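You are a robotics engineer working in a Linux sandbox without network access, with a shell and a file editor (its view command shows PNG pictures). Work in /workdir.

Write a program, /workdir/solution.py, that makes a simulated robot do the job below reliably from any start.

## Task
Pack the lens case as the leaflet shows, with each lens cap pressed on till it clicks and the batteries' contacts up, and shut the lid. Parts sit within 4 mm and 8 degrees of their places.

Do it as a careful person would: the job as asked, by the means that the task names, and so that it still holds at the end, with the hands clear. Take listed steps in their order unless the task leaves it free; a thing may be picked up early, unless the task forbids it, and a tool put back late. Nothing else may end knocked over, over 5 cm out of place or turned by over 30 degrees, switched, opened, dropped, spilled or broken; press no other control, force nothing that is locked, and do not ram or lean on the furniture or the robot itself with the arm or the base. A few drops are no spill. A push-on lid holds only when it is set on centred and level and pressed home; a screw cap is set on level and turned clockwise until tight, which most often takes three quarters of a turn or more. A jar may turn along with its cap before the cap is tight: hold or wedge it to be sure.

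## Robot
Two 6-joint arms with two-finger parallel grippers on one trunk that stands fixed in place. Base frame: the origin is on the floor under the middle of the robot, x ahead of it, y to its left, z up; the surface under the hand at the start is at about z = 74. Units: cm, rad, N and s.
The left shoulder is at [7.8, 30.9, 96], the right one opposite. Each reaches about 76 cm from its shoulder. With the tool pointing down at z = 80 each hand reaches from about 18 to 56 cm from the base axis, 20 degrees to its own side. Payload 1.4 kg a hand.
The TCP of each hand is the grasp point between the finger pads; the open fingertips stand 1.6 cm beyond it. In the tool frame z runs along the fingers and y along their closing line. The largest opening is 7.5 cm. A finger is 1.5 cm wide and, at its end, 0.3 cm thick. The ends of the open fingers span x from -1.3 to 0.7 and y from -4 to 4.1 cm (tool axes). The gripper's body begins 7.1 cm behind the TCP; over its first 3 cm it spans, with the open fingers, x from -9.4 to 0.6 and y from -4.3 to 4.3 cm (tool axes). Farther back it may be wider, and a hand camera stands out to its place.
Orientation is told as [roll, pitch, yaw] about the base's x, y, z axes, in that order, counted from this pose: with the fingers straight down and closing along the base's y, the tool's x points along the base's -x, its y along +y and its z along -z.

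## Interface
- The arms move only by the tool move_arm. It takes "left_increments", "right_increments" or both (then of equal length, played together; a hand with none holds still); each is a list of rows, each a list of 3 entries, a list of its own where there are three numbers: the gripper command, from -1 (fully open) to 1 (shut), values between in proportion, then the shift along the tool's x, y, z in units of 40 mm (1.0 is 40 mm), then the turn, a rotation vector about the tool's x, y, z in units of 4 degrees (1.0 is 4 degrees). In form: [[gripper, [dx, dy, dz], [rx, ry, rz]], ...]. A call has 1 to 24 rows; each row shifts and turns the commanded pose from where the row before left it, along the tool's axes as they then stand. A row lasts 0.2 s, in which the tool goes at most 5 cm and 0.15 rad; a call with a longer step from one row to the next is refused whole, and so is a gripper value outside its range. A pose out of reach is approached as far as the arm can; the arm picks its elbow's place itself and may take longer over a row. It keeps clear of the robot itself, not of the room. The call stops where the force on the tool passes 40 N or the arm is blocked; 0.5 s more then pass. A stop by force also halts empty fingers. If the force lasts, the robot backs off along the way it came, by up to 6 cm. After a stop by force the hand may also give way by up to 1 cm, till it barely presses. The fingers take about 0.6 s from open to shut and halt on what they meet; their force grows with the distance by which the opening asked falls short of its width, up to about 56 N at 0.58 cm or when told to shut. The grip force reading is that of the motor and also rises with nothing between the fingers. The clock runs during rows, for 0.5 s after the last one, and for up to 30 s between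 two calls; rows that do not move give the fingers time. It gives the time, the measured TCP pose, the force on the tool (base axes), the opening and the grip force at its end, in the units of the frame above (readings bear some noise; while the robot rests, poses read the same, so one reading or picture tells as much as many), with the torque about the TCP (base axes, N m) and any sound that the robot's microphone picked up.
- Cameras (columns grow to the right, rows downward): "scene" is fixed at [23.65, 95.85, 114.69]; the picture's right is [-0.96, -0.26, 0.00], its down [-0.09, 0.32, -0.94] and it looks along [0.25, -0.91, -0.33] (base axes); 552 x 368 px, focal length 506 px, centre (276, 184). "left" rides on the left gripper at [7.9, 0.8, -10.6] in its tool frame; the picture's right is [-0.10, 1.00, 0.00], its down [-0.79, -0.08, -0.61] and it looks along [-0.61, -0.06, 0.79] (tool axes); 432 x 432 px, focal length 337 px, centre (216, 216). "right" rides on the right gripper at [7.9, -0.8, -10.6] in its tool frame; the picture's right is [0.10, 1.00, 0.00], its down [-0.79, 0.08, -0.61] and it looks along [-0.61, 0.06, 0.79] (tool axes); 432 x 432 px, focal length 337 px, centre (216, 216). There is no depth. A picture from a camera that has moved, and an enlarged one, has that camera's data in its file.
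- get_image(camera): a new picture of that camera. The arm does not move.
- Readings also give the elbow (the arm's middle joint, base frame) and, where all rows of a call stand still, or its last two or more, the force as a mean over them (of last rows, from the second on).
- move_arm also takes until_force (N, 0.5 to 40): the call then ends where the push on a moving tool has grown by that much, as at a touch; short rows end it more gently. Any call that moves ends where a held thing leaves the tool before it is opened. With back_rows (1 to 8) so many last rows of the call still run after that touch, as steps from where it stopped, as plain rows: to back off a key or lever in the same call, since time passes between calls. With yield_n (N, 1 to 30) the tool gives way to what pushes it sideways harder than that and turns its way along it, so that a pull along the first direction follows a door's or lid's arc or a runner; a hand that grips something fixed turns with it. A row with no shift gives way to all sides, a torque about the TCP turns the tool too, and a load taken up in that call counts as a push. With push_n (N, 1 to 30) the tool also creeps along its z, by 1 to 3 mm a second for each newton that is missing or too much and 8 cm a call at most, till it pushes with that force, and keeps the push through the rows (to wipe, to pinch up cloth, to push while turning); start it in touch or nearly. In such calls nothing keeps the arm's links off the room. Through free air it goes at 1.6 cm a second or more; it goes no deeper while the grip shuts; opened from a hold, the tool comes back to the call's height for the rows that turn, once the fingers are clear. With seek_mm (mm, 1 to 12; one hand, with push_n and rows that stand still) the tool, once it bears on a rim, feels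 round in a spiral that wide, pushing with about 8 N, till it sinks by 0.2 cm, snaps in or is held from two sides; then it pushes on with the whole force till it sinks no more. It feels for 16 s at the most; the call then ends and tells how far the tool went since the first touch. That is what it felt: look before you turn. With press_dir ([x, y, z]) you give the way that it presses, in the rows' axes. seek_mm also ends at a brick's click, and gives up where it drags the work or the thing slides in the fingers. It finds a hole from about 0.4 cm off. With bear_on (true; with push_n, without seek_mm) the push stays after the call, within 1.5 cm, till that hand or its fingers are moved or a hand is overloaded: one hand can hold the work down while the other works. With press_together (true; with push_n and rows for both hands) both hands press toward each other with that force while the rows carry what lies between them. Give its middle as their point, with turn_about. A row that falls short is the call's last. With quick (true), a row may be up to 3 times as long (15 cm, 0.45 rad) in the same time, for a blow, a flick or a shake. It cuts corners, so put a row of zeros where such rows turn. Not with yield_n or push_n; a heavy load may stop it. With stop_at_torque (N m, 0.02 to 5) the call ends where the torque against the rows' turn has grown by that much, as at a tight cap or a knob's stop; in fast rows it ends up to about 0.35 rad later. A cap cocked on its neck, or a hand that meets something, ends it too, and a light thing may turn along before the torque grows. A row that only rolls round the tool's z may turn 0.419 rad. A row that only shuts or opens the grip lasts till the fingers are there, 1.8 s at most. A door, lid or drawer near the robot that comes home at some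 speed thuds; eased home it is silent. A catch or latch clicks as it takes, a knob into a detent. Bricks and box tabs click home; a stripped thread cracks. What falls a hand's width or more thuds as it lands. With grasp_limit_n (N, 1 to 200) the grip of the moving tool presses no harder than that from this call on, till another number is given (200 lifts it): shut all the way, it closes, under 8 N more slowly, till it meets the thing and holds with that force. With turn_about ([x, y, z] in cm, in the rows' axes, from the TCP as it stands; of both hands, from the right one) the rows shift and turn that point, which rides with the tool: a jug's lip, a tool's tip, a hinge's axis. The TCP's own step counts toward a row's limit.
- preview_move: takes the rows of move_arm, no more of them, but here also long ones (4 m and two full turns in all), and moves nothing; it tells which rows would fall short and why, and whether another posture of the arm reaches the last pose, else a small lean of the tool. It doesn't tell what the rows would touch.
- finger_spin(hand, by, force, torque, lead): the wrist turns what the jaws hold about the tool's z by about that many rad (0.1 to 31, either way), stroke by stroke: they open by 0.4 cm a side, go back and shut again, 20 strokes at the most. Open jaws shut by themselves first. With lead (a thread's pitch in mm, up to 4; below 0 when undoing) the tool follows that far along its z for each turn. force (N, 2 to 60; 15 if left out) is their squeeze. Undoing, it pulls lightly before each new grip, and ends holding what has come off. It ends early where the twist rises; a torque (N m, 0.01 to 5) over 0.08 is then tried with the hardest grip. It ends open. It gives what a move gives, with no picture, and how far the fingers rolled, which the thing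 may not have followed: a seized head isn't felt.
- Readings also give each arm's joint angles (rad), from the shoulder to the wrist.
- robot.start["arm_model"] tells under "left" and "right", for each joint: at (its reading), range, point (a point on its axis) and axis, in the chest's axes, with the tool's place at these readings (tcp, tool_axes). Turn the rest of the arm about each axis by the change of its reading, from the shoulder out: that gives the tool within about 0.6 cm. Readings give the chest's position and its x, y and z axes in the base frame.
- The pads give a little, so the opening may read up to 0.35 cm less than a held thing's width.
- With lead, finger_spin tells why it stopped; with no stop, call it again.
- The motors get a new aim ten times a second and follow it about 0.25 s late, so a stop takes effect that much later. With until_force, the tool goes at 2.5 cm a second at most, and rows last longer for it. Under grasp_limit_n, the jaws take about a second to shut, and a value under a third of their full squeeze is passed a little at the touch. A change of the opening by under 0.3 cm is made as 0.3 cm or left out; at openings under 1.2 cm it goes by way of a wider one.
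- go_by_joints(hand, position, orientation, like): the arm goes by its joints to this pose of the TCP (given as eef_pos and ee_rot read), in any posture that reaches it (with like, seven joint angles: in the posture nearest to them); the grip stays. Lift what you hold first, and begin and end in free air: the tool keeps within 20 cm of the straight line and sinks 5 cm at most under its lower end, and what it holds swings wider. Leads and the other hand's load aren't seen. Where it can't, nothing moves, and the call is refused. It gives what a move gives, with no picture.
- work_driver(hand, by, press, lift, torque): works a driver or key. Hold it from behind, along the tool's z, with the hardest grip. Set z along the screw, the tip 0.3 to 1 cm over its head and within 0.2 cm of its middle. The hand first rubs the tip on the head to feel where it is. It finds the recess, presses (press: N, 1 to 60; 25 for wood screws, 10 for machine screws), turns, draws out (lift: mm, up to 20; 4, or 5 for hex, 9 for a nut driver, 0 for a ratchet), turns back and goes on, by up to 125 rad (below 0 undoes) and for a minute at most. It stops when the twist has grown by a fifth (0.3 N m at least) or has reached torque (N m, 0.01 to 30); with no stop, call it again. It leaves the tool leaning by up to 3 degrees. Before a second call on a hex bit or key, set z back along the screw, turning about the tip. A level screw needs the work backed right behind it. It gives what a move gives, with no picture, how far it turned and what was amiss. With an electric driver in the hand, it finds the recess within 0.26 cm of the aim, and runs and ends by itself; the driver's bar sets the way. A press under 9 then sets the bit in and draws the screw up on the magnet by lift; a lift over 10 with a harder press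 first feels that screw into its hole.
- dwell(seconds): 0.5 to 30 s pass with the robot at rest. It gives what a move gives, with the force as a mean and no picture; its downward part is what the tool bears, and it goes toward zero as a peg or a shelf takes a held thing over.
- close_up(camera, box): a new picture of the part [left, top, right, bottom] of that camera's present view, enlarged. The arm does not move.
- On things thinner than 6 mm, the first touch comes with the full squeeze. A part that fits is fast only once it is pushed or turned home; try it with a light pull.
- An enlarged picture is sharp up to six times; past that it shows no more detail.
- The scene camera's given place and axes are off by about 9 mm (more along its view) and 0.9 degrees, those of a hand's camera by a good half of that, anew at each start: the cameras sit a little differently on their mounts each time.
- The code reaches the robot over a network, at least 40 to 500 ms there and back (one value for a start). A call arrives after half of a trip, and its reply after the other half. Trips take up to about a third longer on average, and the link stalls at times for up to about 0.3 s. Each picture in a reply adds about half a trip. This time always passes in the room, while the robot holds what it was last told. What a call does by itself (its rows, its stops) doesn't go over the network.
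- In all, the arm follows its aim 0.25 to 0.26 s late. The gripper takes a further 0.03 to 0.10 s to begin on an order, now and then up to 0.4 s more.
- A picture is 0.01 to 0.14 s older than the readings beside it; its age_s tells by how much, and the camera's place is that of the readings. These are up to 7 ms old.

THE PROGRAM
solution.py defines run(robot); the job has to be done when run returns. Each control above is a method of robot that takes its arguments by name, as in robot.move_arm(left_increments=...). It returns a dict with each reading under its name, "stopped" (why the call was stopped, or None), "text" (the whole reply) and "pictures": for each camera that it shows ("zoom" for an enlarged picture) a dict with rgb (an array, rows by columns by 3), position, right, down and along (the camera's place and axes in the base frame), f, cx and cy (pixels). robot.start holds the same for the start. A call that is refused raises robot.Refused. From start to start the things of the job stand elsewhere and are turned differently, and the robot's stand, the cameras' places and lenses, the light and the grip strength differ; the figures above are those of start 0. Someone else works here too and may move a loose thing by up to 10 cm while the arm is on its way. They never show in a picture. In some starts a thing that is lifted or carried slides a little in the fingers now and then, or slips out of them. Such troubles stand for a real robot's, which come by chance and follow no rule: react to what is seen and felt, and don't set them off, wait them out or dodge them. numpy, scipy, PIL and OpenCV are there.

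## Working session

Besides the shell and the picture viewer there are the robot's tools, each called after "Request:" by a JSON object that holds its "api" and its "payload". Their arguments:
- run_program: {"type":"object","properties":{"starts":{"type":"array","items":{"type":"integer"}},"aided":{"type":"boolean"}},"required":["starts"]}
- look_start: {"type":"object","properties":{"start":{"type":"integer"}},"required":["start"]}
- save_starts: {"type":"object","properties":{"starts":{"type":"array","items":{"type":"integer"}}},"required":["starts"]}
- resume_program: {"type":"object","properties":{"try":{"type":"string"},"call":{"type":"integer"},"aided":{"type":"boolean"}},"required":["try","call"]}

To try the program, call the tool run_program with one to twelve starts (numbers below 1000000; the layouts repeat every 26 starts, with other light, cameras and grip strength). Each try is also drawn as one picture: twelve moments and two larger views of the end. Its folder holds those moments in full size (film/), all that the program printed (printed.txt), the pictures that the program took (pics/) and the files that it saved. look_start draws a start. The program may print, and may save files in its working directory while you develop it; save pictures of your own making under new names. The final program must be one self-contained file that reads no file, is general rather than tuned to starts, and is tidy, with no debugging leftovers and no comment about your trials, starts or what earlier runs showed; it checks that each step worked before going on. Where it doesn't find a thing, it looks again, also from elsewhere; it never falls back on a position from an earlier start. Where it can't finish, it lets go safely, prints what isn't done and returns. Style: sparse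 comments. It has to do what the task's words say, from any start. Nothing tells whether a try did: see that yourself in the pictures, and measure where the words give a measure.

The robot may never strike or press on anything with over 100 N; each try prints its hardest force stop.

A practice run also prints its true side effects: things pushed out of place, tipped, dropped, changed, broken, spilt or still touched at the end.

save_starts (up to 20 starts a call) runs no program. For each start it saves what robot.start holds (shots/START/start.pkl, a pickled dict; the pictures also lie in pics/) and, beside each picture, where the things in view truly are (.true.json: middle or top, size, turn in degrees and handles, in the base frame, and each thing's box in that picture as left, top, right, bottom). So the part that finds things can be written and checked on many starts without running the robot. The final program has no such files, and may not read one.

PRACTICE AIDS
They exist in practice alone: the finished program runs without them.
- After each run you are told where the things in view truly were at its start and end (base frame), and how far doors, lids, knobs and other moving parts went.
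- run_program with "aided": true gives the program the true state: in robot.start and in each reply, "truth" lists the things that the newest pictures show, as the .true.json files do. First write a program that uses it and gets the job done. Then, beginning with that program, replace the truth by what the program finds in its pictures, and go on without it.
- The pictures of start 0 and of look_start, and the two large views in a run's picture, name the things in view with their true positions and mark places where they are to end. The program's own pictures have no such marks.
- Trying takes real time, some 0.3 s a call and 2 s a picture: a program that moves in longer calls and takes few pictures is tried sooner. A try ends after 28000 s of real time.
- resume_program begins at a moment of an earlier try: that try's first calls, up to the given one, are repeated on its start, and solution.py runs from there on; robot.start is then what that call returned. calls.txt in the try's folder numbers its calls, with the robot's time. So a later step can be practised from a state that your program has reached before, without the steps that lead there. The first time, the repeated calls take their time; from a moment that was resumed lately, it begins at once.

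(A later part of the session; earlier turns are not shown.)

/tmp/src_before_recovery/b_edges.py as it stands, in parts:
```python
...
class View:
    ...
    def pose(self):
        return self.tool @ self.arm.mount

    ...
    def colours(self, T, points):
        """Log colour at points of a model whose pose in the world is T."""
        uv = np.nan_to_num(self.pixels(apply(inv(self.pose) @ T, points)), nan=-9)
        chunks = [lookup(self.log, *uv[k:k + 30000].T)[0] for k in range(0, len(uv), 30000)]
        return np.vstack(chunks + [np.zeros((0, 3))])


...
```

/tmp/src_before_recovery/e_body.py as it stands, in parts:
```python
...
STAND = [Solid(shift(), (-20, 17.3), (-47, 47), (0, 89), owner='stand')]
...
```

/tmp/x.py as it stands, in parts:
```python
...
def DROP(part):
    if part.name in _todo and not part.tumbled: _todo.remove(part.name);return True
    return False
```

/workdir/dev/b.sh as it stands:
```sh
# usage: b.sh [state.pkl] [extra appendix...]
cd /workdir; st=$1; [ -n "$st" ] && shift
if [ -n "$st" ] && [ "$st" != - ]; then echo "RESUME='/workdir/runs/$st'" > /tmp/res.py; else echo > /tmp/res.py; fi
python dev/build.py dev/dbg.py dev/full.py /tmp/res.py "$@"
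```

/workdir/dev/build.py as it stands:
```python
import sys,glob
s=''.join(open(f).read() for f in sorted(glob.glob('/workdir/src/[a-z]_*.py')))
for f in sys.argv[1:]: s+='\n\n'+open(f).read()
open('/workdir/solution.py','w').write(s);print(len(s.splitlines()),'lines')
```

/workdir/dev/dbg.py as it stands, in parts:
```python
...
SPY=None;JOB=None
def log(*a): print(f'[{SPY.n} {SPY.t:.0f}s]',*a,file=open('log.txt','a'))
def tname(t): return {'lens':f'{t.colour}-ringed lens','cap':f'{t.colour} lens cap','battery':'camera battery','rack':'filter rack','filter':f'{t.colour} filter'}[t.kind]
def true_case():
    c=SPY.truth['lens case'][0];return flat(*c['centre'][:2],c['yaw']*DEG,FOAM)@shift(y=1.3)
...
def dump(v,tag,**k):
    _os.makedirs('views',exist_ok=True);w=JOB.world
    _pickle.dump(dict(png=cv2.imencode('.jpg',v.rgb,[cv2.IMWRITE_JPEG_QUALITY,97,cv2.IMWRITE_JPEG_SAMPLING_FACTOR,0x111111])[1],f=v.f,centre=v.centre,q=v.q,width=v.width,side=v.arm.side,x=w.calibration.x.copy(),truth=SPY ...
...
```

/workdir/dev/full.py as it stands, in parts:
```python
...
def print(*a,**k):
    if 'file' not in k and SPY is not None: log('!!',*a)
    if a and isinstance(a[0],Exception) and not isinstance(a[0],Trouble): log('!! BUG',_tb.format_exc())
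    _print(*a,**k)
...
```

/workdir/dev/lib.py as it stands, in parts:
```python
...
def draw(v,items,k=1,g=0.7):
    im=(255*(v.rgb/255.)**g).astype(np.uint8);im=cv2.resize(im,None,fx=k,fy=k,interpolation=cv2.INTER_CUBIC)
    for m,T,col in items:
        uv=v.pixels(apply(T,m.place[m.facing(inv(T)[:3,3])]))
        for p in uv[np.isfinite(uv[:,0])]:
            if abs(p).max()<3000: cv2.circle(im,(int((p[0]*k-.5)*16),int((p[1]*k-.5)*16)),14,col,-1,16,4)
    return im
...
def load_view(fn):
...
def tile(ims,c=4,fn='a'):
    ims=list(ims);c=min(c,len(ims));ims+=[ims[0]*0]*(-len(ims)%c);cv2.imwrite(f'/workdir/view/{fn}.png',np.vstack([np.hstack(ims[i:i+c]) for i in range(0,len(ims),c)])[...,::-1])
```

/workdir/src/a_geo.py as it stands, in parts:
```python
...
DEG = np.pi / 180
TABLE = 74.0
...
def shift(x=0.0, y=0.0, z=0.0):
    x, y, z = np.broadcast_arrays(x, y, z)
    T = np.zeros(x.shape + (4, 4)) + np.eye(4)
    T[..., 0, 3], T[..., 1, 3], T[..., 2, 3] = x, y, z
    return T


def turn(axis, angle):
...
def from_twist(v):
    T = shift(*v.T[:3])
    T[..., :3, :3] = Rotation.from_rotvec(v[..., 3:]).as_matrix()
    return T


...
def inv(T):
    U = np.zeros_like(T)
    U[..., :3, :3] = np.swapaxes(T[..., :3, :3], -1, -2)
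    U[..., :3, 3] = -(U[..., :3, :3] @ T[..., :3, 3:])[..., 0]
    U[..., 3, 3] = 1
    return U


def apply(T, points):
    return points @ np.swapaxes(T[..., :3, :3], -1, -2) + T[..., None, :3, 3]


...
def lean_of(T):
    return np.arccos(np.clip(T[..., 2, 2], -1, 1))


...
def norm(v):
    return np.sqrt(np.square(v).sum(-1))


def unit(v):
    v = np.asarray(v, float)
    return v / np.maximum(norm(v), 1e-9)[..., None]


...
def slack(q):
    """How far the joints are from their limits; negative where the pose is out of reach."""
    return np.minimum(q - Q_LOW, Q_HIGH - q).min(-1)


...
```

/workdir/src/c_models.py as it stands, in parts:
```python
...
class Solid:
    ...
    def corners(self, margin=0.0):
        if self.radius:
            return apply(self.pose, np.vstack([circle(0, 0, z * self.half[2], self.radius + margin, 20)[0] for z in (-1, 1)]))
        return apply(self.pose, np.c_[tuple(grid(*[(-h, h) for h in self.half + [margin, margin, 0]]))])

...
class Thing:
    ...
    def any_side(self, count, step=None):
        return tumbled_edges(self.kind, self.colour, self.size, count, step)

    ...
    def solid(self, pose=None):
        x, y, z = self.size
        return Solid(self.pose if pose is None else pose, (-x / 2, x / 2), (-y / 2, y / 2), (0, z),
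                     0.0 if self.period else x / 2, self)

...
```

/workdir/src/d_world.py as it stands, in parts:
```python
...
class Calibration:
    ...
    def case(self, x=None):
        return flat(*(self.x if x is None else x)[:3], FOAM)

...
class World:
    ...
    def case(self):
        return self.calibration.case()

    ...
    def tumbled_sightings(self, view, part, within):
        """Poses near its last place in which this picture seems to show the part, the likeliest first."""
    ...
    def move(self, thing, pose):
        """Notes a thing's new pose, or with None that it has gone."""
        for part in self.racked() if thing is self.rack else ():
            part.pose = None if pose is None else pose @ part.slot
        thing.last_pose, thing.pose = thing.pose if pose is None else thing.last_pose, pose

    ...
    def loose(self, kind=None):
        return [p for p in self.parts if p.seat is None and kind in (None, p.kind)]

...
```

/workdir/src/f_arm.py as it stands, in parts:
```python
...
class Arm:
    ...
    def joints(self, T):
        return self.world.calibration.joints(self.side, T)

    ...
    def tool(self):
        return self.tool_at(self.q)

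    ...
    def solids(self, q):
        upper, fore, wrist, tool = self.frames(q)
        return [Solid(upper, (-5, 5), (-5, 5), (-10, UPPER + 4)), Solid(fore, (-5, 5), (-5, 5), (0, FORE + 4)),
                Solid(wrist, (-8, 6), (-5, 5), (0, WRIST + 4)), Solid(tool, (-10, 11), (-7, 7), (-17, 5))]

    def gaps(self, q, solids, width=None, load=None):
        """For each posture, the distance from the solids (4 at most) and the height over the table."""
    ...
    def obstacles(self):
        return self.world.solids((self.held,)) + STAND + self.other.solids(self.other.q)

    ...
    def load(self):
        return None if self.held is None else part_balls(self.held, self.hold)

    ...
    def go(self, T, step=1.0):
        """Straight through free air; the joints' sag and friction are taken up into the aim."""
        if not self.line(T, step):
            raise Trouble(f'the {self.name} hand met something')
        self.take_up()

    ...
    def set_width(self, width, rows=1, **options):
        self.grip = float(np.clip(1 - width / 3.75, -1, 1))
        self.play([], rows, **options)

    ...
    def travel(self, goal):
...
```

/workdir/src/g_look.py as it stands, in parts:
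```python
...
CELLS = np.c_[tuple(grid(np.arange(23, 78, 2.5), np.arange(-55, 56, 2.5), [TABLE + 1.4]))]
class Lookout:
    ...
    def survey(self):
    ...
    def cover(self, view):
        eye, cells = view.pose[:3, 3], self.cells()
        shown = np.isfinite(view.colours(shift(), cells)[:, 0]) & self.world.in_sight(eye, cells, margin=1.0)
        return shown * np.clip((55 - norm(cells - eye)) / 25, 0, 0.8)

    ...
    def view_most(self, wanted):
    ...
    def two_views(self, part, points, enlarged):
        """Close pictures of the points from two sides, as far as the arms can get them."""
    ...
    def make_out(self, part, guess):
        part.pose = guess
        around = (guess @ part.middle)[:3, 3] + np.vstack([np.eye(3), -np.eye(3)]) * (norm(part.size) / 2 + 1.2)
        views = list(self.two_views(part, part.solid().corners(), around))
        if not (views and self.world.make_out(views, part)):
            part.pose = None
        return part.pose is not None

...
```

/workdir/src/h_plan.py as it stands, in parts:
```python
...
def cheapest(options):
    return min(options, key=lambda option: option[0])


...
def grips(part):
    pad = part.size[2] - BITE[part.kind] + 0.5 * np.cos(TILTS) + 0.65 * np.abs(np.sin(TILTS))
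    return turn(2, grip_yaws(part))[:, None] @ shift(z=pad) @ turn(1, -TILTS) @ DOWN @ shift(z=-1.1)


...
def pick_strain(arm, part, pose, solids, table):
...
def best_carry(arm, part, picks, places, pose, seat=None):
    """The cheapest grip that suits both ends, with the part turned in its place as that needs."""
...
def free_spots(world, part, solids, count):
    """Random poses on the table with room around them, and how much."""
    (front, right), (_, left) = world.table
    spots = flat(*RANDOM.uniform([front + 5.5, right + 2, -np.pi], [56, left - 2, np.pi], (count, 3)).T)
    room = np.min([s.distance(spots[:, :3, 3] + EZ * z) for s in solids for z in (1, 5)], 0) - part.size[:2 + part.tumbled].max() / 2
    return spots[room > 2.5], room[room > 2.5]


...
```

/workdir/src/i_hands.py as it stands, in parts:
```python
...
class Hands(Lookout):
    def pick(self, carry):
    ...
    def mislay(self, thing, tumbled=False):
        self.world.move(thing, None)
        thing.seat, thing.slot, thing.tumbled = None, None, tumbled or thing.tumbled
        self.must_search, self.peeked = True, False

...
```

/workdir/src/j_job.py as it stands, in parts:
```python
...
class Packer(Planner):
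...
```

Request:
{"api": "run_program", "payload": {"starts": [29]}}

```text
start 29: the program ran to its end; ended at 811 s after 448 calls; force stops 1, the hardest at 40 N; side effects: none; picture: runs/040_start29/film.png
truly, at the start (base frame, cm): lens case middle [49.5, -6.2, 75.9], turned -83.0 degrees; red-ringed lens middle [54.7, 16.9, 76.4], turned -73.0 degrees; yellow-ringed lens middle [44.4, 42.1, 76.6], turned -91.0 degrees; green-ringed lens middle [39.7, 30.7, 76.7], turned 96.0 degrees; white-ringed lens middle [46.1, 21.9, 76.9], turned 140.0 degrees; orange filter middle [58.5, 26.3, 77.1], turned -73.0 degrees; blue filter middle [56.0, 34.3, 77.1], turned -73.0 degrees; grey filter middle [57.3, 30.3, 77.1], turned -73.0 degrees; camera battery middle [40.3, -37.9, 76.6], turned -8.0 degrees; camera battery middle [41.4, -25.9, 76.6], turned -177.0 degrees; red lens cap middle [64.6, -43.3, 74.7], turned 179.0 degrees; yellow lens cap middle [70.2, -25.2, 74.7], turned -78.0 degrees; green lens cap middle [56.1, -34.7, 74.7], turned 12.0 degrees; white lens cap middle [47.6, -45.0, 74.7], turned -123.0 degrees; lens case lid middle [65.3, -4.3, 85.5], turned to 108.0 degrees (shut 0.0, open 108.0); filter rack middle [57.3, 30.3, 75.0], turned -73.0 degrees
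truly, at the end (base frame, cm): lens case middle [49.6, -6.2, 75.9], turned -83.0 degrees; camera battery middle [47.9, -16.7, 77.4], turned 96.0 degrees; camera battery middle [47.2, -10.1, 77.4], turned -83.0 degrees
truly, parts that move: lens case lid turns from 0 (shut) to 108 (open) degrees: 108 at the start, -0 to 108 on the way, -0 at the end
The case is packed and shut.
```

View /workdir/runs/040_start29/film.png

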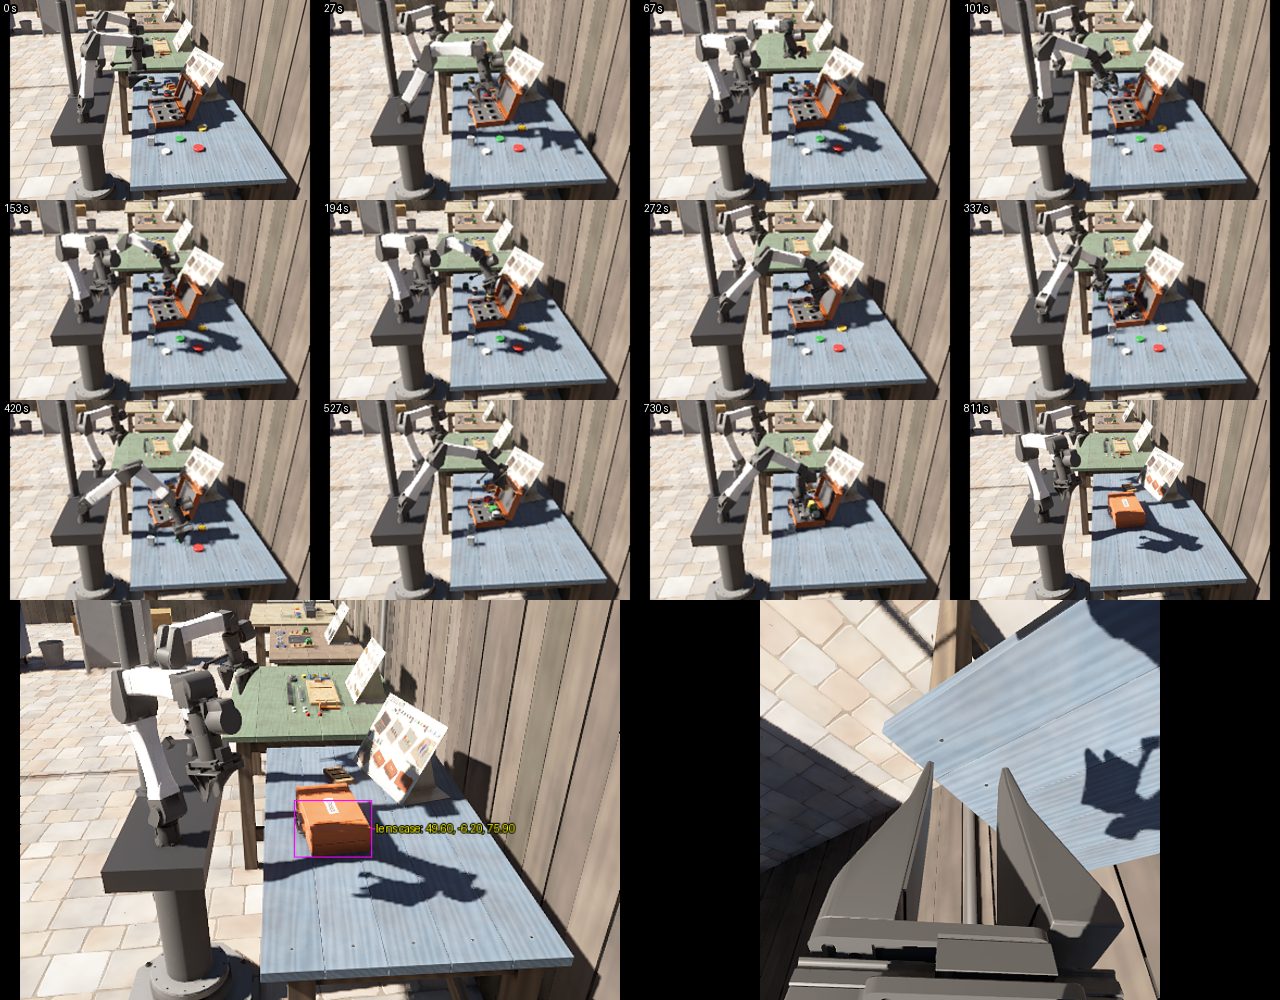

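```bash
cd /workdir; cp solution.py /tmp/fallback_1.py; ls runs/040*/ runs/040*/film; ls runs/040*/pics | wc -l; df -h /workdir | tail -1; du -sh runs
```

```text
runs/040_start29/:
calls.txt
film
film.png
pics
printed.txt
solution.py

runs/040_start29/film:
00_0s.png
01_27s.png
02_67s.png
03_101s.png
04_153s.png
05_194s.png
06_272s.png
07_337s.png
08_420s.png
09_527s.png
10_730s.png
11_811s.png
258
/dev/vda        252G  5.5G   76G   7% /
3.8G	runs
```

```bash
cd /workdir; cat dev/drop.py; grep -n "def load_view" -A22 dev/*.py | cut -d- -f3- | cut -c1-260; grep -n "def tile" -A6 dev/*.py | cut -c1-200; ls runs/*/views/*fall* | awk -F/ '{print $2}' | uniq -c; tail -1 runs/039*/truth.jsonl | cut -c1-400; python - <<'E'
import json,glob
f=sorted(glob.glob('/workdir/shots/2/pics/*.true.json'))[0];print(json.dumps(json.load(open(f)))[:900])
E
```

```text
# deliberate drops: DROP(part) -> bool is asked at each travel with a held part
_rng=np.random.default_rng(5)
DROP=lambda part:False
_travel=Arm.travel
def _tr(s,goal):
    if s.held is None or not DROP(s.held): return _travel(s,goal)
    def play(poses,*a,**k):
        del s.play
        poses=list(poses);n=int(_rng.integers(2,len(poses)));held=s.held
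        if n>3: s.play(poses[:n-3],0)
        rows=[];g=[s.grip]*min(n,3)+[1-(s.width+1.0)/3.75]*1
        for T,grip in zip(poses[max(n-3,0) if n>3 else 0:],g):
            step,s.aim=to_twist(inv(s.aim)@T),T;rows.append([grip,(step[:3]/4).tolist(),(step[3:]/(4*DEG)).tolist()])
        s.read(s.robot.move_arm(**{s.name+'_increments':rows}));s.aim=fk(s.side,s.q);P=s.tool@s.hold
        s.play([],5) if 0 else None
        s.read(s.robot.move_arm(**{s.name+'_increments':[[1,[0,0,0],[0,0,0]]]*5}))
        log('DROPPED',held.name,'row',n,'of',len(poses),'at',P[:3,3],'lean',round(lean_of(P)/DEG))
        raise Trouble(f'the {held.name} has slipped out')
    s.play=play
    try: return _travel(s,goal)
    finally: s.__dict__.pop('play',None)
Arm.travel=_tr
dev/lib.py:56:def load_view(fn):
    d=pickle.load(open(fn,'rb'));w=World();w.calibration.x=d['x'];w.case_known=True;w.lid=d['lid']
    for t,(p,k) in zip(w.parts+[w.rack],d['things']): t.pose,t.seat=p,k
    for t,e in zip(w.parts+[w.rack],d.get('extra',[])): t.slot,t.tumbled,t.last_pose=e
    w.leaflet=d.get('leaflet')
    a=CalArm('left' if d['side']>0 else 'right',w.calibration);a.q=d['q'];a.width=d['width'];rgb=cv2.imdecode(d['png'],1)
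    v=View(dict(f=d['f'],cx=d['centre'][0],cy=d['centre'][1],rgb=rgb),a);v.rgb=rgb;v.hide_gripper();v.n=int(fn.split('/')[-1][:4])
    d['thing']=next((t for t in w.parts+[w.rack] if t.name==d.get('part') and (t.kind!='battery' or 'seat' not in d or np.array_equal(t.seat,d['seat']))),None)
    return d,w,v
def tile(ims,c=4,fn='a'):
    ims=list(ims);c=min(c,len(ims));ims+=[ims[0]*0]*(-len(ims)%c);cv2.imwrite(f'/workdir/view/{fn}.png',np.vstack([np.hstack(ims[i:i+c]) for i in range(0,len(ims),c)])[...,::-1])
dev/lib.py:65:def tile(ims,c=4,fn='a'):
dev/lib.py-66-    ims=list(ims);c=min(c,len(ims));ims+=[ims[0]*0]*(-len(ims)%c);cv2.imwrite(f'/workdir/view/{fn}.png',np.vstack([np.hstack(ims[i:i+c]) for i in range(0,len(ims),c)])[...,::-1])
     15 033_start5
     50 036_start17
     36 037_start1
     10 038_start2
     65 039_start2
[394, 1108.7, [{"name": "lens case", "centre": [48.7, -11.7, 75.9], "yaw": 176.0, "tilt": 0, "foot_top_z": [74.0, 77.8]}, {"name": "red-ringed lens", "centre": [33.0, 31.8, 76.4], "yaw": 22.0, "tilt": 0, "foot_top_z": [74.0, 78.8]}, {"name": "yellow-ringed lens", "centre": [29.7, 12.4, 76.6], "yaw": -156.0, "tilt": 0, "foot_top_z": [74.0, 79.2]}, {"name": "green-ringed lens", "centre": [55.4, 29.8
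{"time_s": 0.0, "things": [{"name": "lens case", "centre": [48.7, -11.7, 75.9], "size": [31.0, 20.0, 3.8], "yaw": 176.0, "tilt": 0, "foot_top_z": [74.0, 77.8]}, {"name": "red-ringed lens", "centre": [33.0, 31.8, 76.4], "size": [5.5, 5.5, 4.8], "yaw": 22.0, "tilt": 0, "foot_top_z": [74.0, 78.8], "box": [81, 111, 145, 177]}, {"name": "yellow-ringed lens", "centre": [29.7, 12.4, 76.6], "size": [5.1, 5.1, 5.2], "yaw": -156.0, "tilt": 0, "foot_top_z": [74.0, 79.2]}, {"name": "green-ringed lens", "centre": [55.4, 29.8, 76.7], "size": [4.7, 4.7, 5.5], "yaw": 2.0, "tilt": 0, "foot_top_z": [74.0, 79.5], "box": [131, 268, 167, 318]}, {"name": "white-ringed lens", "centre": [34.4, 22.9, 76.9], "size": [4.3, 4.3, 5.8], "yaw": 96.0, "tilt": 0, "foot_top_z": [74.0, 79.8], "box": [4, 137, 67, 195]}, {"name": "orange filter", "centre": [48.3, 8.8, 77.1], "size": [0.8, 5.0, 5.0], "yaw": -117.0, "tilt": 0
```

```bash
cd /workdir; cat > dev/collect.py <<'E'
# drop parts and picture them, without recognising them
def _pack(s):
    global DROP,_rng
    s.survey();w=s.world;_rng=np.random.default_rng(int(abs(w.case[0,3])*1000))
    todo=w.loose('battery')+w.loose('filter')+[w.loose(k)[int(_rng.integers(4))] for k in('cap','lens')]
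    for p in todo:
        if p.pose is None: continue
        try:
            picks=s.picks(p,p.pose,s.around(p));spots=free_spots(w,p,w.solids((p,))+STAND,600)[0][:12]
            if p.kind=='filter' and _rng.random()<0.3: spots=[w.case@shift(x,y) for x in(-8,0,8) for y in(-5,-1)]
            c=cheapest(best_carry(a,p,picks[a],pick_strain(a,p,shift(z=6)@T,w.solids((p,))+STAND,grips(p)),T) for a in s.arms for T in spots)
            if not np.isfinite(c.cost): continue
            s.move=c;s.pick(c);a=c.arm
            a.travel(a.joints(shift(z=7)@c.pose@c.grip))
            for _ in range(20):
                d=unit(np.r_[_rng.normal(size=2),0])*_rng.uniform(.35,.75);T=a.tool@from_twist(np.r_[0,0,0,d])
                if slack(a.joints(T))>.05 and (a.gaps(a.joints(T),a.obstacles(),load=a.load)>.8).all(): a.go(T);break
            p.pose=a.tool@a.hold;at=p.pose;a.held=None;a.set_width(7.5,5);a.go(shift(z=5)@a.tool,2)
        except Trouble as t:
            log('!!',t)
            if s.move.arm.held is not None: s.move.arm.held=None;s.move.arm.set_width(7.5,5)
            if p.pose is None: continue
            at=p.pose
        s.mislay(p,True)
        wanted=np.exp(-np.square(norm(CELLS[:,:2]-p.last_pose[:2,3])/11));V=[]
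        for _ in range(3):
            for v in s.view_most(wanted): wanted*=1-s.cover(v);V.append(v)
        G=w.case@inv(true_case());L=SPY.truth.get(tname(p),[])
        if not L: continue
        t=min(L,key=lambda t:norm(np.subtract(t['centre'][:2],at[:2,3])));mid=apply(G,np.array([t['centre']]))[0];log('DROPPED',p.name,at[:3,3],t)
        for v in V: dump(v,'cwide',part=p.name,last=p.last_pose,true=t,mid=mid,index=w.parts.index(p))
        if mid[2]<TABLE: continue
        p.pose=shift(*mid+np.r_[_rng.normal(size=2)*.4,0])@inv(p.middle)
        around=(p.pose@p.middle)[:3,3]+np.vstack([np.eye(3),-np.eye(3)])*(norm(p.size)/2+1.2)
        for v in s.two_views(p,p.solid().corners(),around): dump(v,'czoom',part=p.name,guess=p.pose,true=t,mid=mid,index=w.parts.index(p))
        p.pose=shift(*mid)@turn(1,np.pi/2*(t['tilt']>45))@inv(p.middle)
Packer.pack=_pack
E
bash dev/b.sh - dev/collect.py
```

```text
2647 lines
```

Request:
{"api": "run_program", "payload": {"starts": [31], "aided": true}}

```text
start 31: the program ran to its end; ended at 481 s after 218 calls; force stops 0; side effects: none; picture: runs/041_start31/film.png
truly, at the start (base frame, cm): lens case middle [34.3, -8.4, 75.9], turned -89.0 degrees; red-ringed lens middle [33.6, 14.0, 76.4], turned 44.0 degrees; yellow-ringed lens middle [28.7, 30.0, 76.6], turned 164.0 degrees; green-ringed lens middle [23.9, 14.3, 76.7], turned -25.0 degrees; white-ringed lens middle [47.4, 32.7, 76.9], turned 152.0 degrees; orange filter middle [45.2, 15.4, 77.1], turned -82.0 degrees; blue filter middle [44.1, 23.7, 77.1], turned -82.0 degrees; grey filter middle [44.6, 19.5, 77.1], turned -82.0 degrees; camera battery middle [26.7, -43.0, 76.6], turned -137.0 degrees; camera battery middle [44.7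, -27.7, 76.6], turned 151.0 degrees; red lens cap middle [33.7, -33.7, 74.7], turned -53.0 degrees; yellow lens cap middle [45.4, -50.7, 74.7], turned -64.0 degrees; green lens cap middle [34.9, -42.3, 74.7], turned 92.0 degrees; white lens cap middle [58.9, -31.9, 74.7], turned -47.0 degrees; lens case lid middle [50.2, -8.1, 85.5], turned to 108.0 degrees (shut 0.0, open 108.0); filter rack middle [44.6, 19.5, 75.0], turned -82.0 degrees
truly, at the end (base frame, cm): lens case middle [34.3, -8.4, 75.9], turned -89.0 degrees; red-ringed lens middle [35.5, 10.3, 76.4], turned 58.0 degrees; yellow-ringed lens middle [28.7, 30.0, 76.6], turned 164.0 degrees; green-ringed lens middle [23.9, 14.3, 76.7], turned -25.0 degrees; white-ringed lens middle [47.4, 32.7, 76.9], turned 152.0 degrees; orange filter middle [38.9, 31.4, 74.4], turned -76.0 degrees; blue filter middle [33.0, 22.5, 74.4], turned -107.0 degrees; grey filter middle [38.5, -1.8, 78.0], turned -66.0 degrees; camera battery middle [33.9, -42.3, 75.8], turned -118.0 degrees; camera battery middle [28.7, -36.1, 75.9], turned -152.0 degrees; red lens cap middle [36.7, -33.8, 74.7], turned -32.0 degrees; yellow lens cap middle [45.4, -50.7, 74.7], turned -64.0 degrees; green lens cap middle [35.8, -38.8, 74.7], turned 71.0 degrees; white lens cap middle [58.9, -31.9, 74.7], turned -47.0 degrees
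truly, parts that move: lens case lid turns from 0 (shut) to 108 (open) degrees: 108 at the start, 108 to 108 on the way, 108 at the end
Not done: pack the red lens, pack the yellow lens, pack the green lens, pack the white lens, pack the red cap, pack the yellow cap, pack the green cap, pack the white cap, pack the orange filter, pack the blue filter, pack the grey filter, pack the battery, pack the battery, shut the lid
```

```bash
cd /workdir; grep "DROPPED\|!!" runs/041*/log.txt | cut -c1-220; cat > dev/t.py <<'E'
from lib import *
F=sorted(glob.glob('/workdir/runs/041*/views/*czoom.pkl'))[:12]
tile([cv2.resize(draw(load_view(f)[2],[]),(300,300)) for f in F],6)
E
cd dev; python t.py
```

```text
[90 193s] DROPPED battery [ 29.82 -30.44  81.99] {'name': 'camera battery', 'centre': [28.7, -36.1, 75.9], 'size': [3.8, 2.2, 5.2], 'yaw': -152.0, 'tilt': 90, 'foot_top_z': [74.0, 77.8]}
[113 246s] DROPPED battery [ 39.7  -50.09  81.69] {'name': 'camera battery', 'centre': [33.9, -42.3, 75.8], 'size': [3.8, 2.2, 5.2], 'yaw': -118.0, 'tilt': 90, 'foot_top_z': [74.0, 77.6]}
[137 302s] DROPPED orange filter [36.26 26.6  82.09] {'name': 'orange filter', 'centre': [38.9, 31.4, 74.4], 'size': [0.8, 5.0, 5.0], 'yaw': -76.0, 'tilt': 90, 'foot_top_z': [74.0, 74.8]}
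[163 359s] DROPPED blue filter [34.41 24.97 81.62] {'name': 'blue filter', 'centre': [33.0, 22.5, 74.4], 'size': [0.8, 5.0, 5.0], 'yaw': -107.0, 'tilt': 90, 'foot_top_z': [74.0, 74.8]}
[185 409s] DROPPED grey filter [32.28  1.15 85.96] {'name': 'grey filter', 'centre': [38.5, -1.8, 78.0], 'size': [0.8, 5.0, 5.0], 'yaw': -66.0, 'tilt': 90, 'foot_top_z': [77.6, 78.4]}
[193 431s] !! the green cap is not where it was thought to be
[212 468s] DROPPED red lens [35.35 11.36 81.82] {'name': 'red-ringed lens', 'centre': [35.5, 10.3, 76.4], 'size': [5.5, 5.5, 4.8], 'yaw': 58.0, 'tilt': 0, 'foot_top_z': [74.0, 78.8]}
[218 481s] !! Not done: pack the red lens, pack the yellow lens, pack the green lens, pack the white lens, pack the red cap, pack the yellow cap, pack the green cap, pack the white cap, pack the orange filter, pack the b
```

View /workdir/view/a.png

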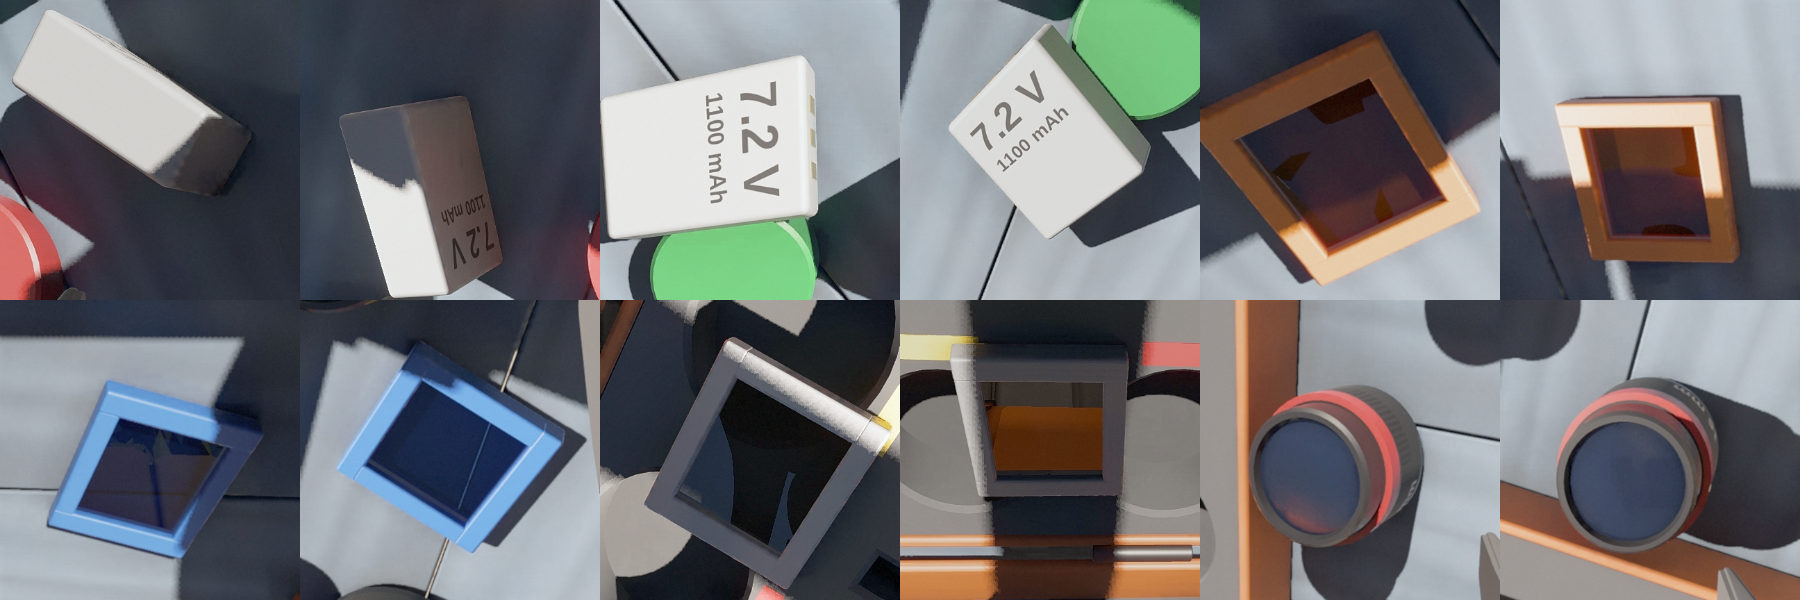

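Request:
{"api": "run_program", "payload": {"starts": [33,35,38,44], "aided": true}}

```text
start 33: the program ran to its end; ended at 503 s after 250 calls; force stops 0; side effects: none; picture: runs/042_start33/film.png
truly, at the start (base frame, cm): lens case middle [35.2, -11.3, 75.9], turned -87.0 degrees; red-ringed lens middle [54.9, -10.1, 76.4], turned -80.0 degrees; yellow-ringed lens middle [28.0, 14.9, 76.6], turned 125.0 degrees; green-ringed lens middle [51.8, 27.9, 76.7], turned 161.0 degrees; white-ringed lens middle [32.4, 26.9, 76.9], turned -119.0 degrees; orange filter middle [45.6, 10.0, 77.1], turned -103.0 degrees; blue filter middle [47.5, 18.1, 77.1], turned -103.0 degrees; grey filter middle [46.6, 14.1, 77.1], turned -103.0 degrees; camera battery middle [42.2, -31.0, 76.6], turned 80.0 degrees; camera battery middle [25.0, -40.7, 76.6], turned 14.0 degrees; red lens cap middle [36.0, -45.4, 74.7], turned -50.0 degrees; yellow lens cap middle [48.5, -37.0, 74.7], turned 87.0 degrees; green lens cap middle [66.1, -24.5, 74.7], turned -82.0 degrees; white lens cap middle [32.0, -36.9, 74.7], turned -13.0 degrees; lens case lid middle [51.1, -10.5, 85.5], turned to 108.0 degrees (shut 0.0, open 108.0); filter rack middle [46.6, 14.1, 75.0], turned -103.0 degrees
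truly, at the end (base frame, cm): lens case middle [35.2, -11.3, 75.9], turned -87.0 degrees; red-ringed lens middle [54.9, -10.1, 76.4], turned -80.0 degrees; yellow-ringed lens middle [28.0, 14.9, 76.6], turned 125.0 degrees; green-ringed lens middle [38.9, 20.4, 76.7], turned 132.0 degrees; white-ringed lens middle [32.4, 26.9, 76.9], turned -119.0 degrees; orange filter middle [33.5, -3.4, 78.0], turned -169.0 degrees; blue filter middle [28.9, 8.0, 74.4], turned 22.0 degrees; grey filter middle [24.8, 19.7, 74.4], turned -155.0 degrees; camera battery middle [46.1, -44.2, 75.1], turned -124.0 degrees; camera battery middle [41.4, -29.5, 76.6], turned 69.0 degrees; red lens cap middle [35.6, -47.3, 74.7], turned -93.0 degrees; yellow lens cap middle [48.5, -37.0, 74.7], turned 87.0 degrees; green lens cap middle [66.1, -24.5, 74.7], turned -82.0 degrees; white lens cap middle [32.0, -36.9, 74.7], turned -13.0 degrees
truly, parts that move: lens case lid turns from 0 (shut) to 108 (open) degrees: 108 at the start, 108 to 108 on the way, 108 at the end
Not done: pack the red lens, pack the yellow lens, pack the green lens, pack the white lens, pack the red cap, pack the yellow cap, pack the green cap, pack the white cap, pack the orange filter, pack the blue filter, pack the grey filter, pack the battery, pack the battery, shut the lid

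start 35: the program ran to its end; ended at 645 s after 305 calls; force stops 0; side effects: none; picture: runs/042_start35/film.png
truly, at the start (base frame, cm): lens case middle [43.5, -7.8, 75.9], turned -174.0 degrees; red-ringed lens middle [44.9, 19.7, 76.4], turned 67.0 degrees; yellow-ringed lens middle [41.3, 28.6, 76.6], turned 88.0 degrees; green-ringed lens middle [45.7, 10.9, 76.7], turned -89.0 degrees; white-ringed lens middle [62.0, 18.0, 76.9], turned 27.0 degrees; orange filter middle [58.5, 30.4, 77.1], turned -66.0 degrees; blue filter middle [55.0, 38.1, 77.1], turned -66.0 degrees; grey filter middle [56.8, 34.3, 77.1], turned -66.0 degrees; camera battery middle [33.8, -39.6, 76.6], turned 102.0 degrees; camera battery middle [40.8, -38.7, 76.6], turned 98.0 degrees; red lens cap middle [65.5, -33.1, 74.7], turned 123.0 degrees; yellow lens cap middle [46.8, -25.0, 74.7], turned 31.0 degrees; green lens cap middle [54.9, -30.9, 74.7], turned 112.0 degrees; white lens cap middle [32.3, -23.9, 74.7], turned 114.0 degrees; lens case lid middle [45.1, -23.6, 85.5], turned to 108.0 degrees (shut 0.0, open 108.0); filter rack middle [56.8, 34.3, 75.0], turned -66.0 degrees
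truly, at the end (base frame, cm): lens case middle [43.5, -7.8, 75.9], turned -174.0 degrees; red-ringed lens middle [44.9, 19.7, 76.4], turned 67.0 degrees; yellow-ringed lens middle [27.0, 30.0, 76.6], turned 97.0 degrees; green-ringed lens middle [45.7, 10.9, 76.7], turned -89.0 degrees; white-ringed lens middle [62.0, 18.0, 76.9], turned 27.0 degrees; orange filter middle [34.0, 20.1, 74.4], turned -177.0 degrees; blue filter middle [33.1, 3.6, 74.4], turned -81.0 degrees; grey filter middle [44.3, 39.3, 76.5], turned -107.0 degrees; camera battery middle [36.7, -33.4, 75.1], turned -126.0 degrees; camera battery middle [49.7, -44.6, 75.9], turned -42.0 degrees; red lens cap middle [65.5, -33.1, 74.7], turned 123.0 degrees; yellow lens cap middle [46.8, -25.0, 74.7], turned 31.0 degrees; green lens cap middle [30.5, 11.5, 74.7], turned 94.0 degrees; white lens cap middle [32.3, -23.9, 74.7], turned 114.0 degrees; lens case lid middle [45.1, -23.6, 85.5], turned to 108.0 degrees (shut 0.0, open 108.0)
truly, parts that move: lens case lid turns from 0 (shut) to 108 (open) degrees: 108 at the start, 108 to 108 on the way, 108 at the end
Not done: pack the red lens, pack the yellow lens, pack the green lens, pack the white lens, pack the red cap, pack the yellow cap, pack the green cap, pack the white cap, pack the orange filter, pack the blue filter, pack the grey filter, pack the battery, pack the battery, shut the lid

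start 38: the program ran to its end; ended at 543 s after 241 calls; force stops 0; side effects: case battery on the floor; picture: runs/042_start38/film.png
truly, at the start (base frame, cm): lens case middle [38.0, -3.2, 75.9], turned -92.0 degrees; red-ringed lens middle [32.3, 21.7, 76.4], turned 69.0 degrees; yellow-ringed lens middle [33.3, 32.2, 76.6], turned -139.0 degrees; white-ringed lens middle [48.5, 32.6, 76.9], turned 165.0 degrees; orange filter middle [49.0, 17.2, 77.1], turned -81.0 degrees; blue filter middle [47.6, 25.4, 77.1], turned -81.0 degrees; grey filter middle [48.3, 21.3, 77.1], turned -81.0 degrees; camera battery middle [28.9, -35.5, 76.6], turned 58.0 degrees; camera battery middle [38.3, -25.5, 76.6], turned 11.0 degrees; red lens cap middle [63.3, -15.1, 74.7], turned -138.0 degrees; yellow lens cap middle [53.7, -23.1, 74.7], turned 16.0 degrees; green lens cap middle [40.4, -39.3, 74.7], turned 121.0 degrees; white lens cap middle [51.8, -40.9, 74.7], turned -28.0 degrees; lens case lid middle [53.9, -3.7, 85.5], turned to 108.0 degrees (shut 0.0, open 108.0); filter rack middle [48.3, 21.3, 75.0], turned -81.0 degrees
truly, at the end (base frame, cm): lens case middle [38.0, -3.2, 75.9], turned -92.0 degrees; red-ringed lens middle [32.3, 21.8, 76.4], turned 70.0 degrees; yellow-ringed lens middle [33.3, 32.2, 76.6], turned -139.0 degrees; white-ringed lens middle [32.5, 16.5, 76.2], turned 112.0 degrees; orange filter middle [42.5, -33.5, 76.5], turned -151.0 degrees; blue filter middle [37.0, 9.2, 78.1], turned -92.0 degrees; grey filter middle [36.6, -4.4, 78.0], turned -178.0 degrees; camera battery middle [28.9, -35.5, 76.6], turned 58.0 degrees; yellow lens cap middle [55.3, -32.0, 74.7], turned -91.0 degrees; green lens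 cap middle [40.4, -39.3, 74.7], turned 121.0 degrees; white lens cap middle [51.8, -40.9, 74.7], turned -28.0 degrees
truly, parts that move: lens case lid turns from 0 (shut) to 108 (open) degrees: 108 at the start, 108 to 108 on the way, 108 at the end
Not done: pack the red lens, pack the yellow lens, pack the green lens, pack the white lens, pack the red cap, pack the yellow cap, pack the green cap, pack the white cap, pack the orange filter, pack the blue filter, pack the grey filter, pack the battery, pack the battery, shut the lid

start 44: the program ran to its end; ended at 453 s after 197 calls; force stops 0; side effects: none; picture: runs/042_start44/film.png
truly, at the start (base frame, cm): lens case middle [44.7, -8.2, 75.9], turned 180.0 degrees; red-ringed lens middle [38.6, 24.4, 76.4], turned -122.0 degrees; yellow-ringed lens middle [41.8, 13.1, 76.6], turned -30.0 degrees; white-ringed lens middle [53.8, 29.4, 76.9], turned -4.0 degrees; orange filter middle [55.7, 14.3, 77.1], turned -86.0 degrees; blue filter middle [55.1, 22.7, 77.1], turned -86.0 degrees; grey filter middle [55.4, 18.5, 77.1], turned -86.0 degrees; camera battery middle [29.0, -25.8, 76.6], turned -120.0 degrees; camera battery middle [55.7, -26.8, 76.6], turned -121.0 degrees; red lens cap middle [32.3, -37.6, 74.7], turned 64.0 degrees; yellow lens cap middle [65.9, -48.7, 74.7], turned 176.0 degrees; green lens cap middle [48.2, -40.2, 74.7], turned -167.0 degrees; white lens cap middle [64.5, -33.2, 74.7], turned -80.0 degrees; lens case lid middle [44.7, -24.0, 85.5], turned to 108.0 degrees (shut 0.0, open 108.0); filter rack middle [55.4, 18.5, 75.0], turned -86.0 degrees
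truly, at the end (base frame, cm): lens case middle [44.7, -8.2, 75.9], turned 180.0 degrees; red-ringed lens middle [38.6, 24.4, 76.4], turned -122.0 degrees; yellow-ringed lens middle [41.8, 13.1, 76.6], turned -30.0 degrees; green-ringed lens middle [52.4, 5.9, 76.7], turned 24.0 degrees; white-ringed lens middle [53.8, 29.4, 76.9], turned -4.0 degrees; orange filter middle [27.8, 2.3, 74.4], turned 37.0 degrees; grey filter middle [33.3, -9.8, 78.0], turned 123.0 degrees; camera battery middle [29.0, -25.8, 76.6], turned -120.0 degrees; camera battery middle [55.7, -26.8, 76.6], turned -121.0 degrees; red lens cap middle [32.3, -37.6, 74.7], turned 64.0 degrees; yellow lens cap middle [65.9, -48.7, 74.7], turned 176.0 degrees; green lens cap middle [50.2, -43.0, 74.7], turned -88.0 degrees; white lens cap middle [64.5, -33.2, 74.7], turned -80.0 degrees; lens case lid middle [44.7, -24.0, 85.5], turned to 108.0 degrees (shut 0.0, open 108.0)
truly, parts that move: lens case lid turns from 0 (shut) to 108 (open) degrees: 108 at the start, 108 to 108 on the way, 108 at the end
Not done: pack the red lens, pack the yellow lens, pack the green lens, pack the white lens, pack the red cap, pack the yellow cap, pack the green cap, pack the white cap, pack the orange filter, pack the blue filter, pack the grey filter, pack the battery, pack the battery, shut the lid
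```

```bash
cd /workdir; cat > dev/tw.py <<'E'
# wide-view sightings of dropped parts
from lib import *
kinds=sys.argv[1].split(',');F=sorted(glob.glob('/workdir/runs/04[12]*/views/*cwide.pkl'))
if len(sys.argv)>2: F=[f for i,f in enumerate(F) if i//3%2==int(sys.argv[2])]
G={}
for f in F:
    d=pickle.load(open(f,'rb'))
    if d['part'].split()[-1] in kinds and d['mid'][2]>TABLE: G.setdefault((f.split('/')[3][4:],d['index']),[]).append(f)
for key,fs in G.items():
    out=[];t0=time.process_time()
    for f in fs:
        d,w,v=load_view(f);p=w.parts[d['index']]
        shown=np.isfinite(v.colours(shift(),d['mid'][None])[0,0])
        r=w.tumbled_sightings(v,p,14)
        e=[norm((T@p.middle)[:2,3]-d['mid'][:2]) for T in r]
        out.append(('' if shown else 'hid:')+str([round(float(x),1) for x in e[:3]]))
    print(key,p.name,'tilt',d['true']['tilt'],d['true']['foot_top_z'],*out,'t%.0f'%(time.process_time()-t0),flush=True)
E
cat > dev/tz.py <<'E'
# make_out on the close views of dropped parts
from lib import *
kinds=sys.argv[1].split(',');F=sorted(glob.glob('/workdir/runs/04[12]*/views/*czoom.pkl'))
G={};I=[]
for f in F:
    d=pickle.load(open(f,'rb'))
    if d['part'].split()[-1] in kinds: G.setdefault((f.split('/')[3][4:],d['index']),[]).append(f)
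for key,fs in G.items():
    t0=time.process_time();L=[load_view(f) for f in fs];d,w,_=L[0];V=[l[2] for l in L];p=w.parts[d['index']];p.pose=d['guess']
    r=w.make_out(V,p);z=p.solid().corners()[:,2]
    print(key,p.name,r,'tilt',d['true']['tilt'],round(lean_of(p.pose)/DEG),'z',d['true']['foot_top_z'],np.round([z.min(),z.max()],1),'err',(p.pose@p.middle)[:3,3]-d['mid'],getattr(w,'note',''),'t%.0f'%(time.process_time()-t0),flush=True)
    for v in V:
        im=draw(v,[(p.any_side(48),inv(v.pose)@p.pose,(255,0,255))]);cv2.putText(im,f'{key[0]} {r}',(4,424),0,.8,(255,255,0),2);I.append(cv2.resize(im,(270,270),interpolation=cv2.INTER_AREA))
tile(I,6,'a' if len(sys.argv)<3 else sys.argv[2])
E
cd dev; (python tz.py battery a > /tmp/o1; python tw.py battery >> /tmp/o1) & python tz.py filter b; python tw.py filter; wait; cat /tmp/o1
```

```text
('start31', 8) orange filter True tilt 90 90 z [74.0, 74.8] [74.  74.8] err [-0.197 -0.065  0.   ]  t4
('start31', 9) blue filter True tilt 90 90 z [74.0, 74.8] [74.  74.8] err [-0.256 -0.006  0.   ]  t4
('start31', 10) grey filter True tilt 90 90 z [77.6, 78.4] [77.6 78.4] err [0.143 0.124 0.05 ]  t5
('start33', 8) orange filter True tilt 90 90 z [77.6, 78.4] [77.6 78.4] err [0.005 0.174 0.05 ]  t6
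('start33', 9) blue filter True tilt 90 90 z [74.0, 74.8] [74.  74.8] err [-0.423  0.087  0.   ]  t4
('start33', 10) grey filter True tilt 90 90 z [74.0, 74.8] [74.  74.8] err [-0.319 -0.258  0.   ]  t4
('start35', 8) orange filter False tilt 0 0 z [74.6, 79.6] [74.6 79.6] err [ 0.241 -0.269  0.   ]  t4
('start35', 9) blue filter True tilt 90 90 z [74.0, 74.8] [74.  74.8] err [ 0.011 -0.183  0.   ]  t6
('start35', 10) grey filter True tilt 90 0 z [74.0, 79.0] [74. 79.] err [-0.128  0.118  0.   ]  t4
('start38', 8) orange filter True tilt 90 0 z [74.0, 79.0] [74. 79.] err [ 0.232 -0.19   0.   ]  t4
('start38', 9) blue filter True tilt 88 90 z [77.6, 78.6] [77.6 78.4] err [-0.162 -0.229 -0.05 ]  t6
('start38', 10) grey filter True tilt 90 90 z [77.6, 78.4] [77.6 78.4] err [0.247 0.159 0.05 ]  t4
('start44', 8) orange filter True tilt 90 89 z [74.0, 74.8] [74.  74.9] err [-0.044 -0.157  0.057]  t4
('start44', 9) blue filter True tilt 90 90 z [74.0, 74.8] [74.  74.8] err [-0.506 -0.005  0.   ]  t6
('start44', 10) grey filter True tilt 90 90 z [77.6, 78.4] [77.6 78.4] err [ 0.066 -0.392  0.05 ]  t4
('start31', 8) orange filter tilt 90 [74.0, 74.8] [0.3] [0.2] [0.2] t69
('start31', 9) blue filter tilt 90 [74.0, 74.8] [0.1] [0.4] [0.4] t67
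('start31', 10) grey filter tilt 90 [77.6, 78.4] [8.0, 4.6] [8.2, 12.4] [6.3, 10.1, 12.3] t86
('start33', 8) orange filter tilt 90 [77.6, 78.4] [0.2] [0.5] [] t72
('start33', 9) blue filter tilt 90 [74.0, 74.8] [0.1] [] [] t61
('start33', 10) grey filter tilt 90 [74.0, 74.8] [0.2, 21.6, 22.5] [0.4] [0.3] t104
Still running in the background as job /tmp/bash_jobs.1000/22977dad2610 (pid 10417).
```

```bash
kill -- -$(cat /tmp/bash_jobs.1000/22977dad2610/pid); cat /tmp/o1; tail -n +22 /tmp/bash_jobs.1000/22977dad2610/stdout
```

```text
('start31', 11) battery True tilt 90 180 z [74.0, 77.8] [74.  79.2] err [-0.642  0.416  0.7  ]  t3
('start31', 12) battery True tilt 90 90 z [74.0, 77.6] [74.  76.2] err [-0.222 -0.365 -0.7  ]  t3
('start33', 11) battery True tilt 90 90 z [74.0, 76.2] [74.  76.2] err [ 0.183 -0.426  0.   ]  t5
('start33', 12) battery True tilt 0 0 z [74.0, 79.2] [74.  79.2] err [ 0.359 -0.069  0.   ]  t5
('start35', 11) battery True tilt 90 90 z [74.0, 77.8] [74.  77.8] err [ 0.231 -0.515  0.   ]  t4
('start35', 12) battery False tilt 90 0 z [74.0, 76.2] [72.5 77.7] err [ 0.519 -0.005  0.   ]  t4
('start38', 11) battery False tilt 0 0 z [74.0, 79.2] [74.  79.2] err [-0.32  -0.103  0.   ]  t4
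('start31', 11) battery tilt 90 [74.0, 77.8] [7.1, 0.2, 12.1] [0.7, 13.8, 13.9] [7.2, 0.4, 10.2] t79
('start31', 12) battery tilt 90 [74.0, 77.6] [2.5, 8.9] [1.5, 4.2] [9.0, 19.6, 21.1] t75
('start33', 11) battery tilt 90 [74.0, 76.2] [0.3, 5.7, 16.0] [15.8, 19.6, 1.1] [0.4, 14.1, 6.3] t81
('start33', 12) battery tilt 0 [74.0, 79.2] [0.3, 1.9, 3.7] [0.3, 0.9, 10.5] [0.2, 12.8, 6.5] t64
('start35', 11) battery tilt 90 [74.0, 77.8] [16.7, 2.1] [18.9, 8.3, 9.1] [] t75
('start35', 12) battery tilt 90 [74.0, 76.2] [0.4, 5.3, 5.7] [3.2, 3.1, 3.6] [7.3, 1.9, 6.2] t103
('start33', 10) grey filter tilt 90 [74.0, 74.8] [0.2, 21.6, 22.5] [0.4] [0.3] t104
```

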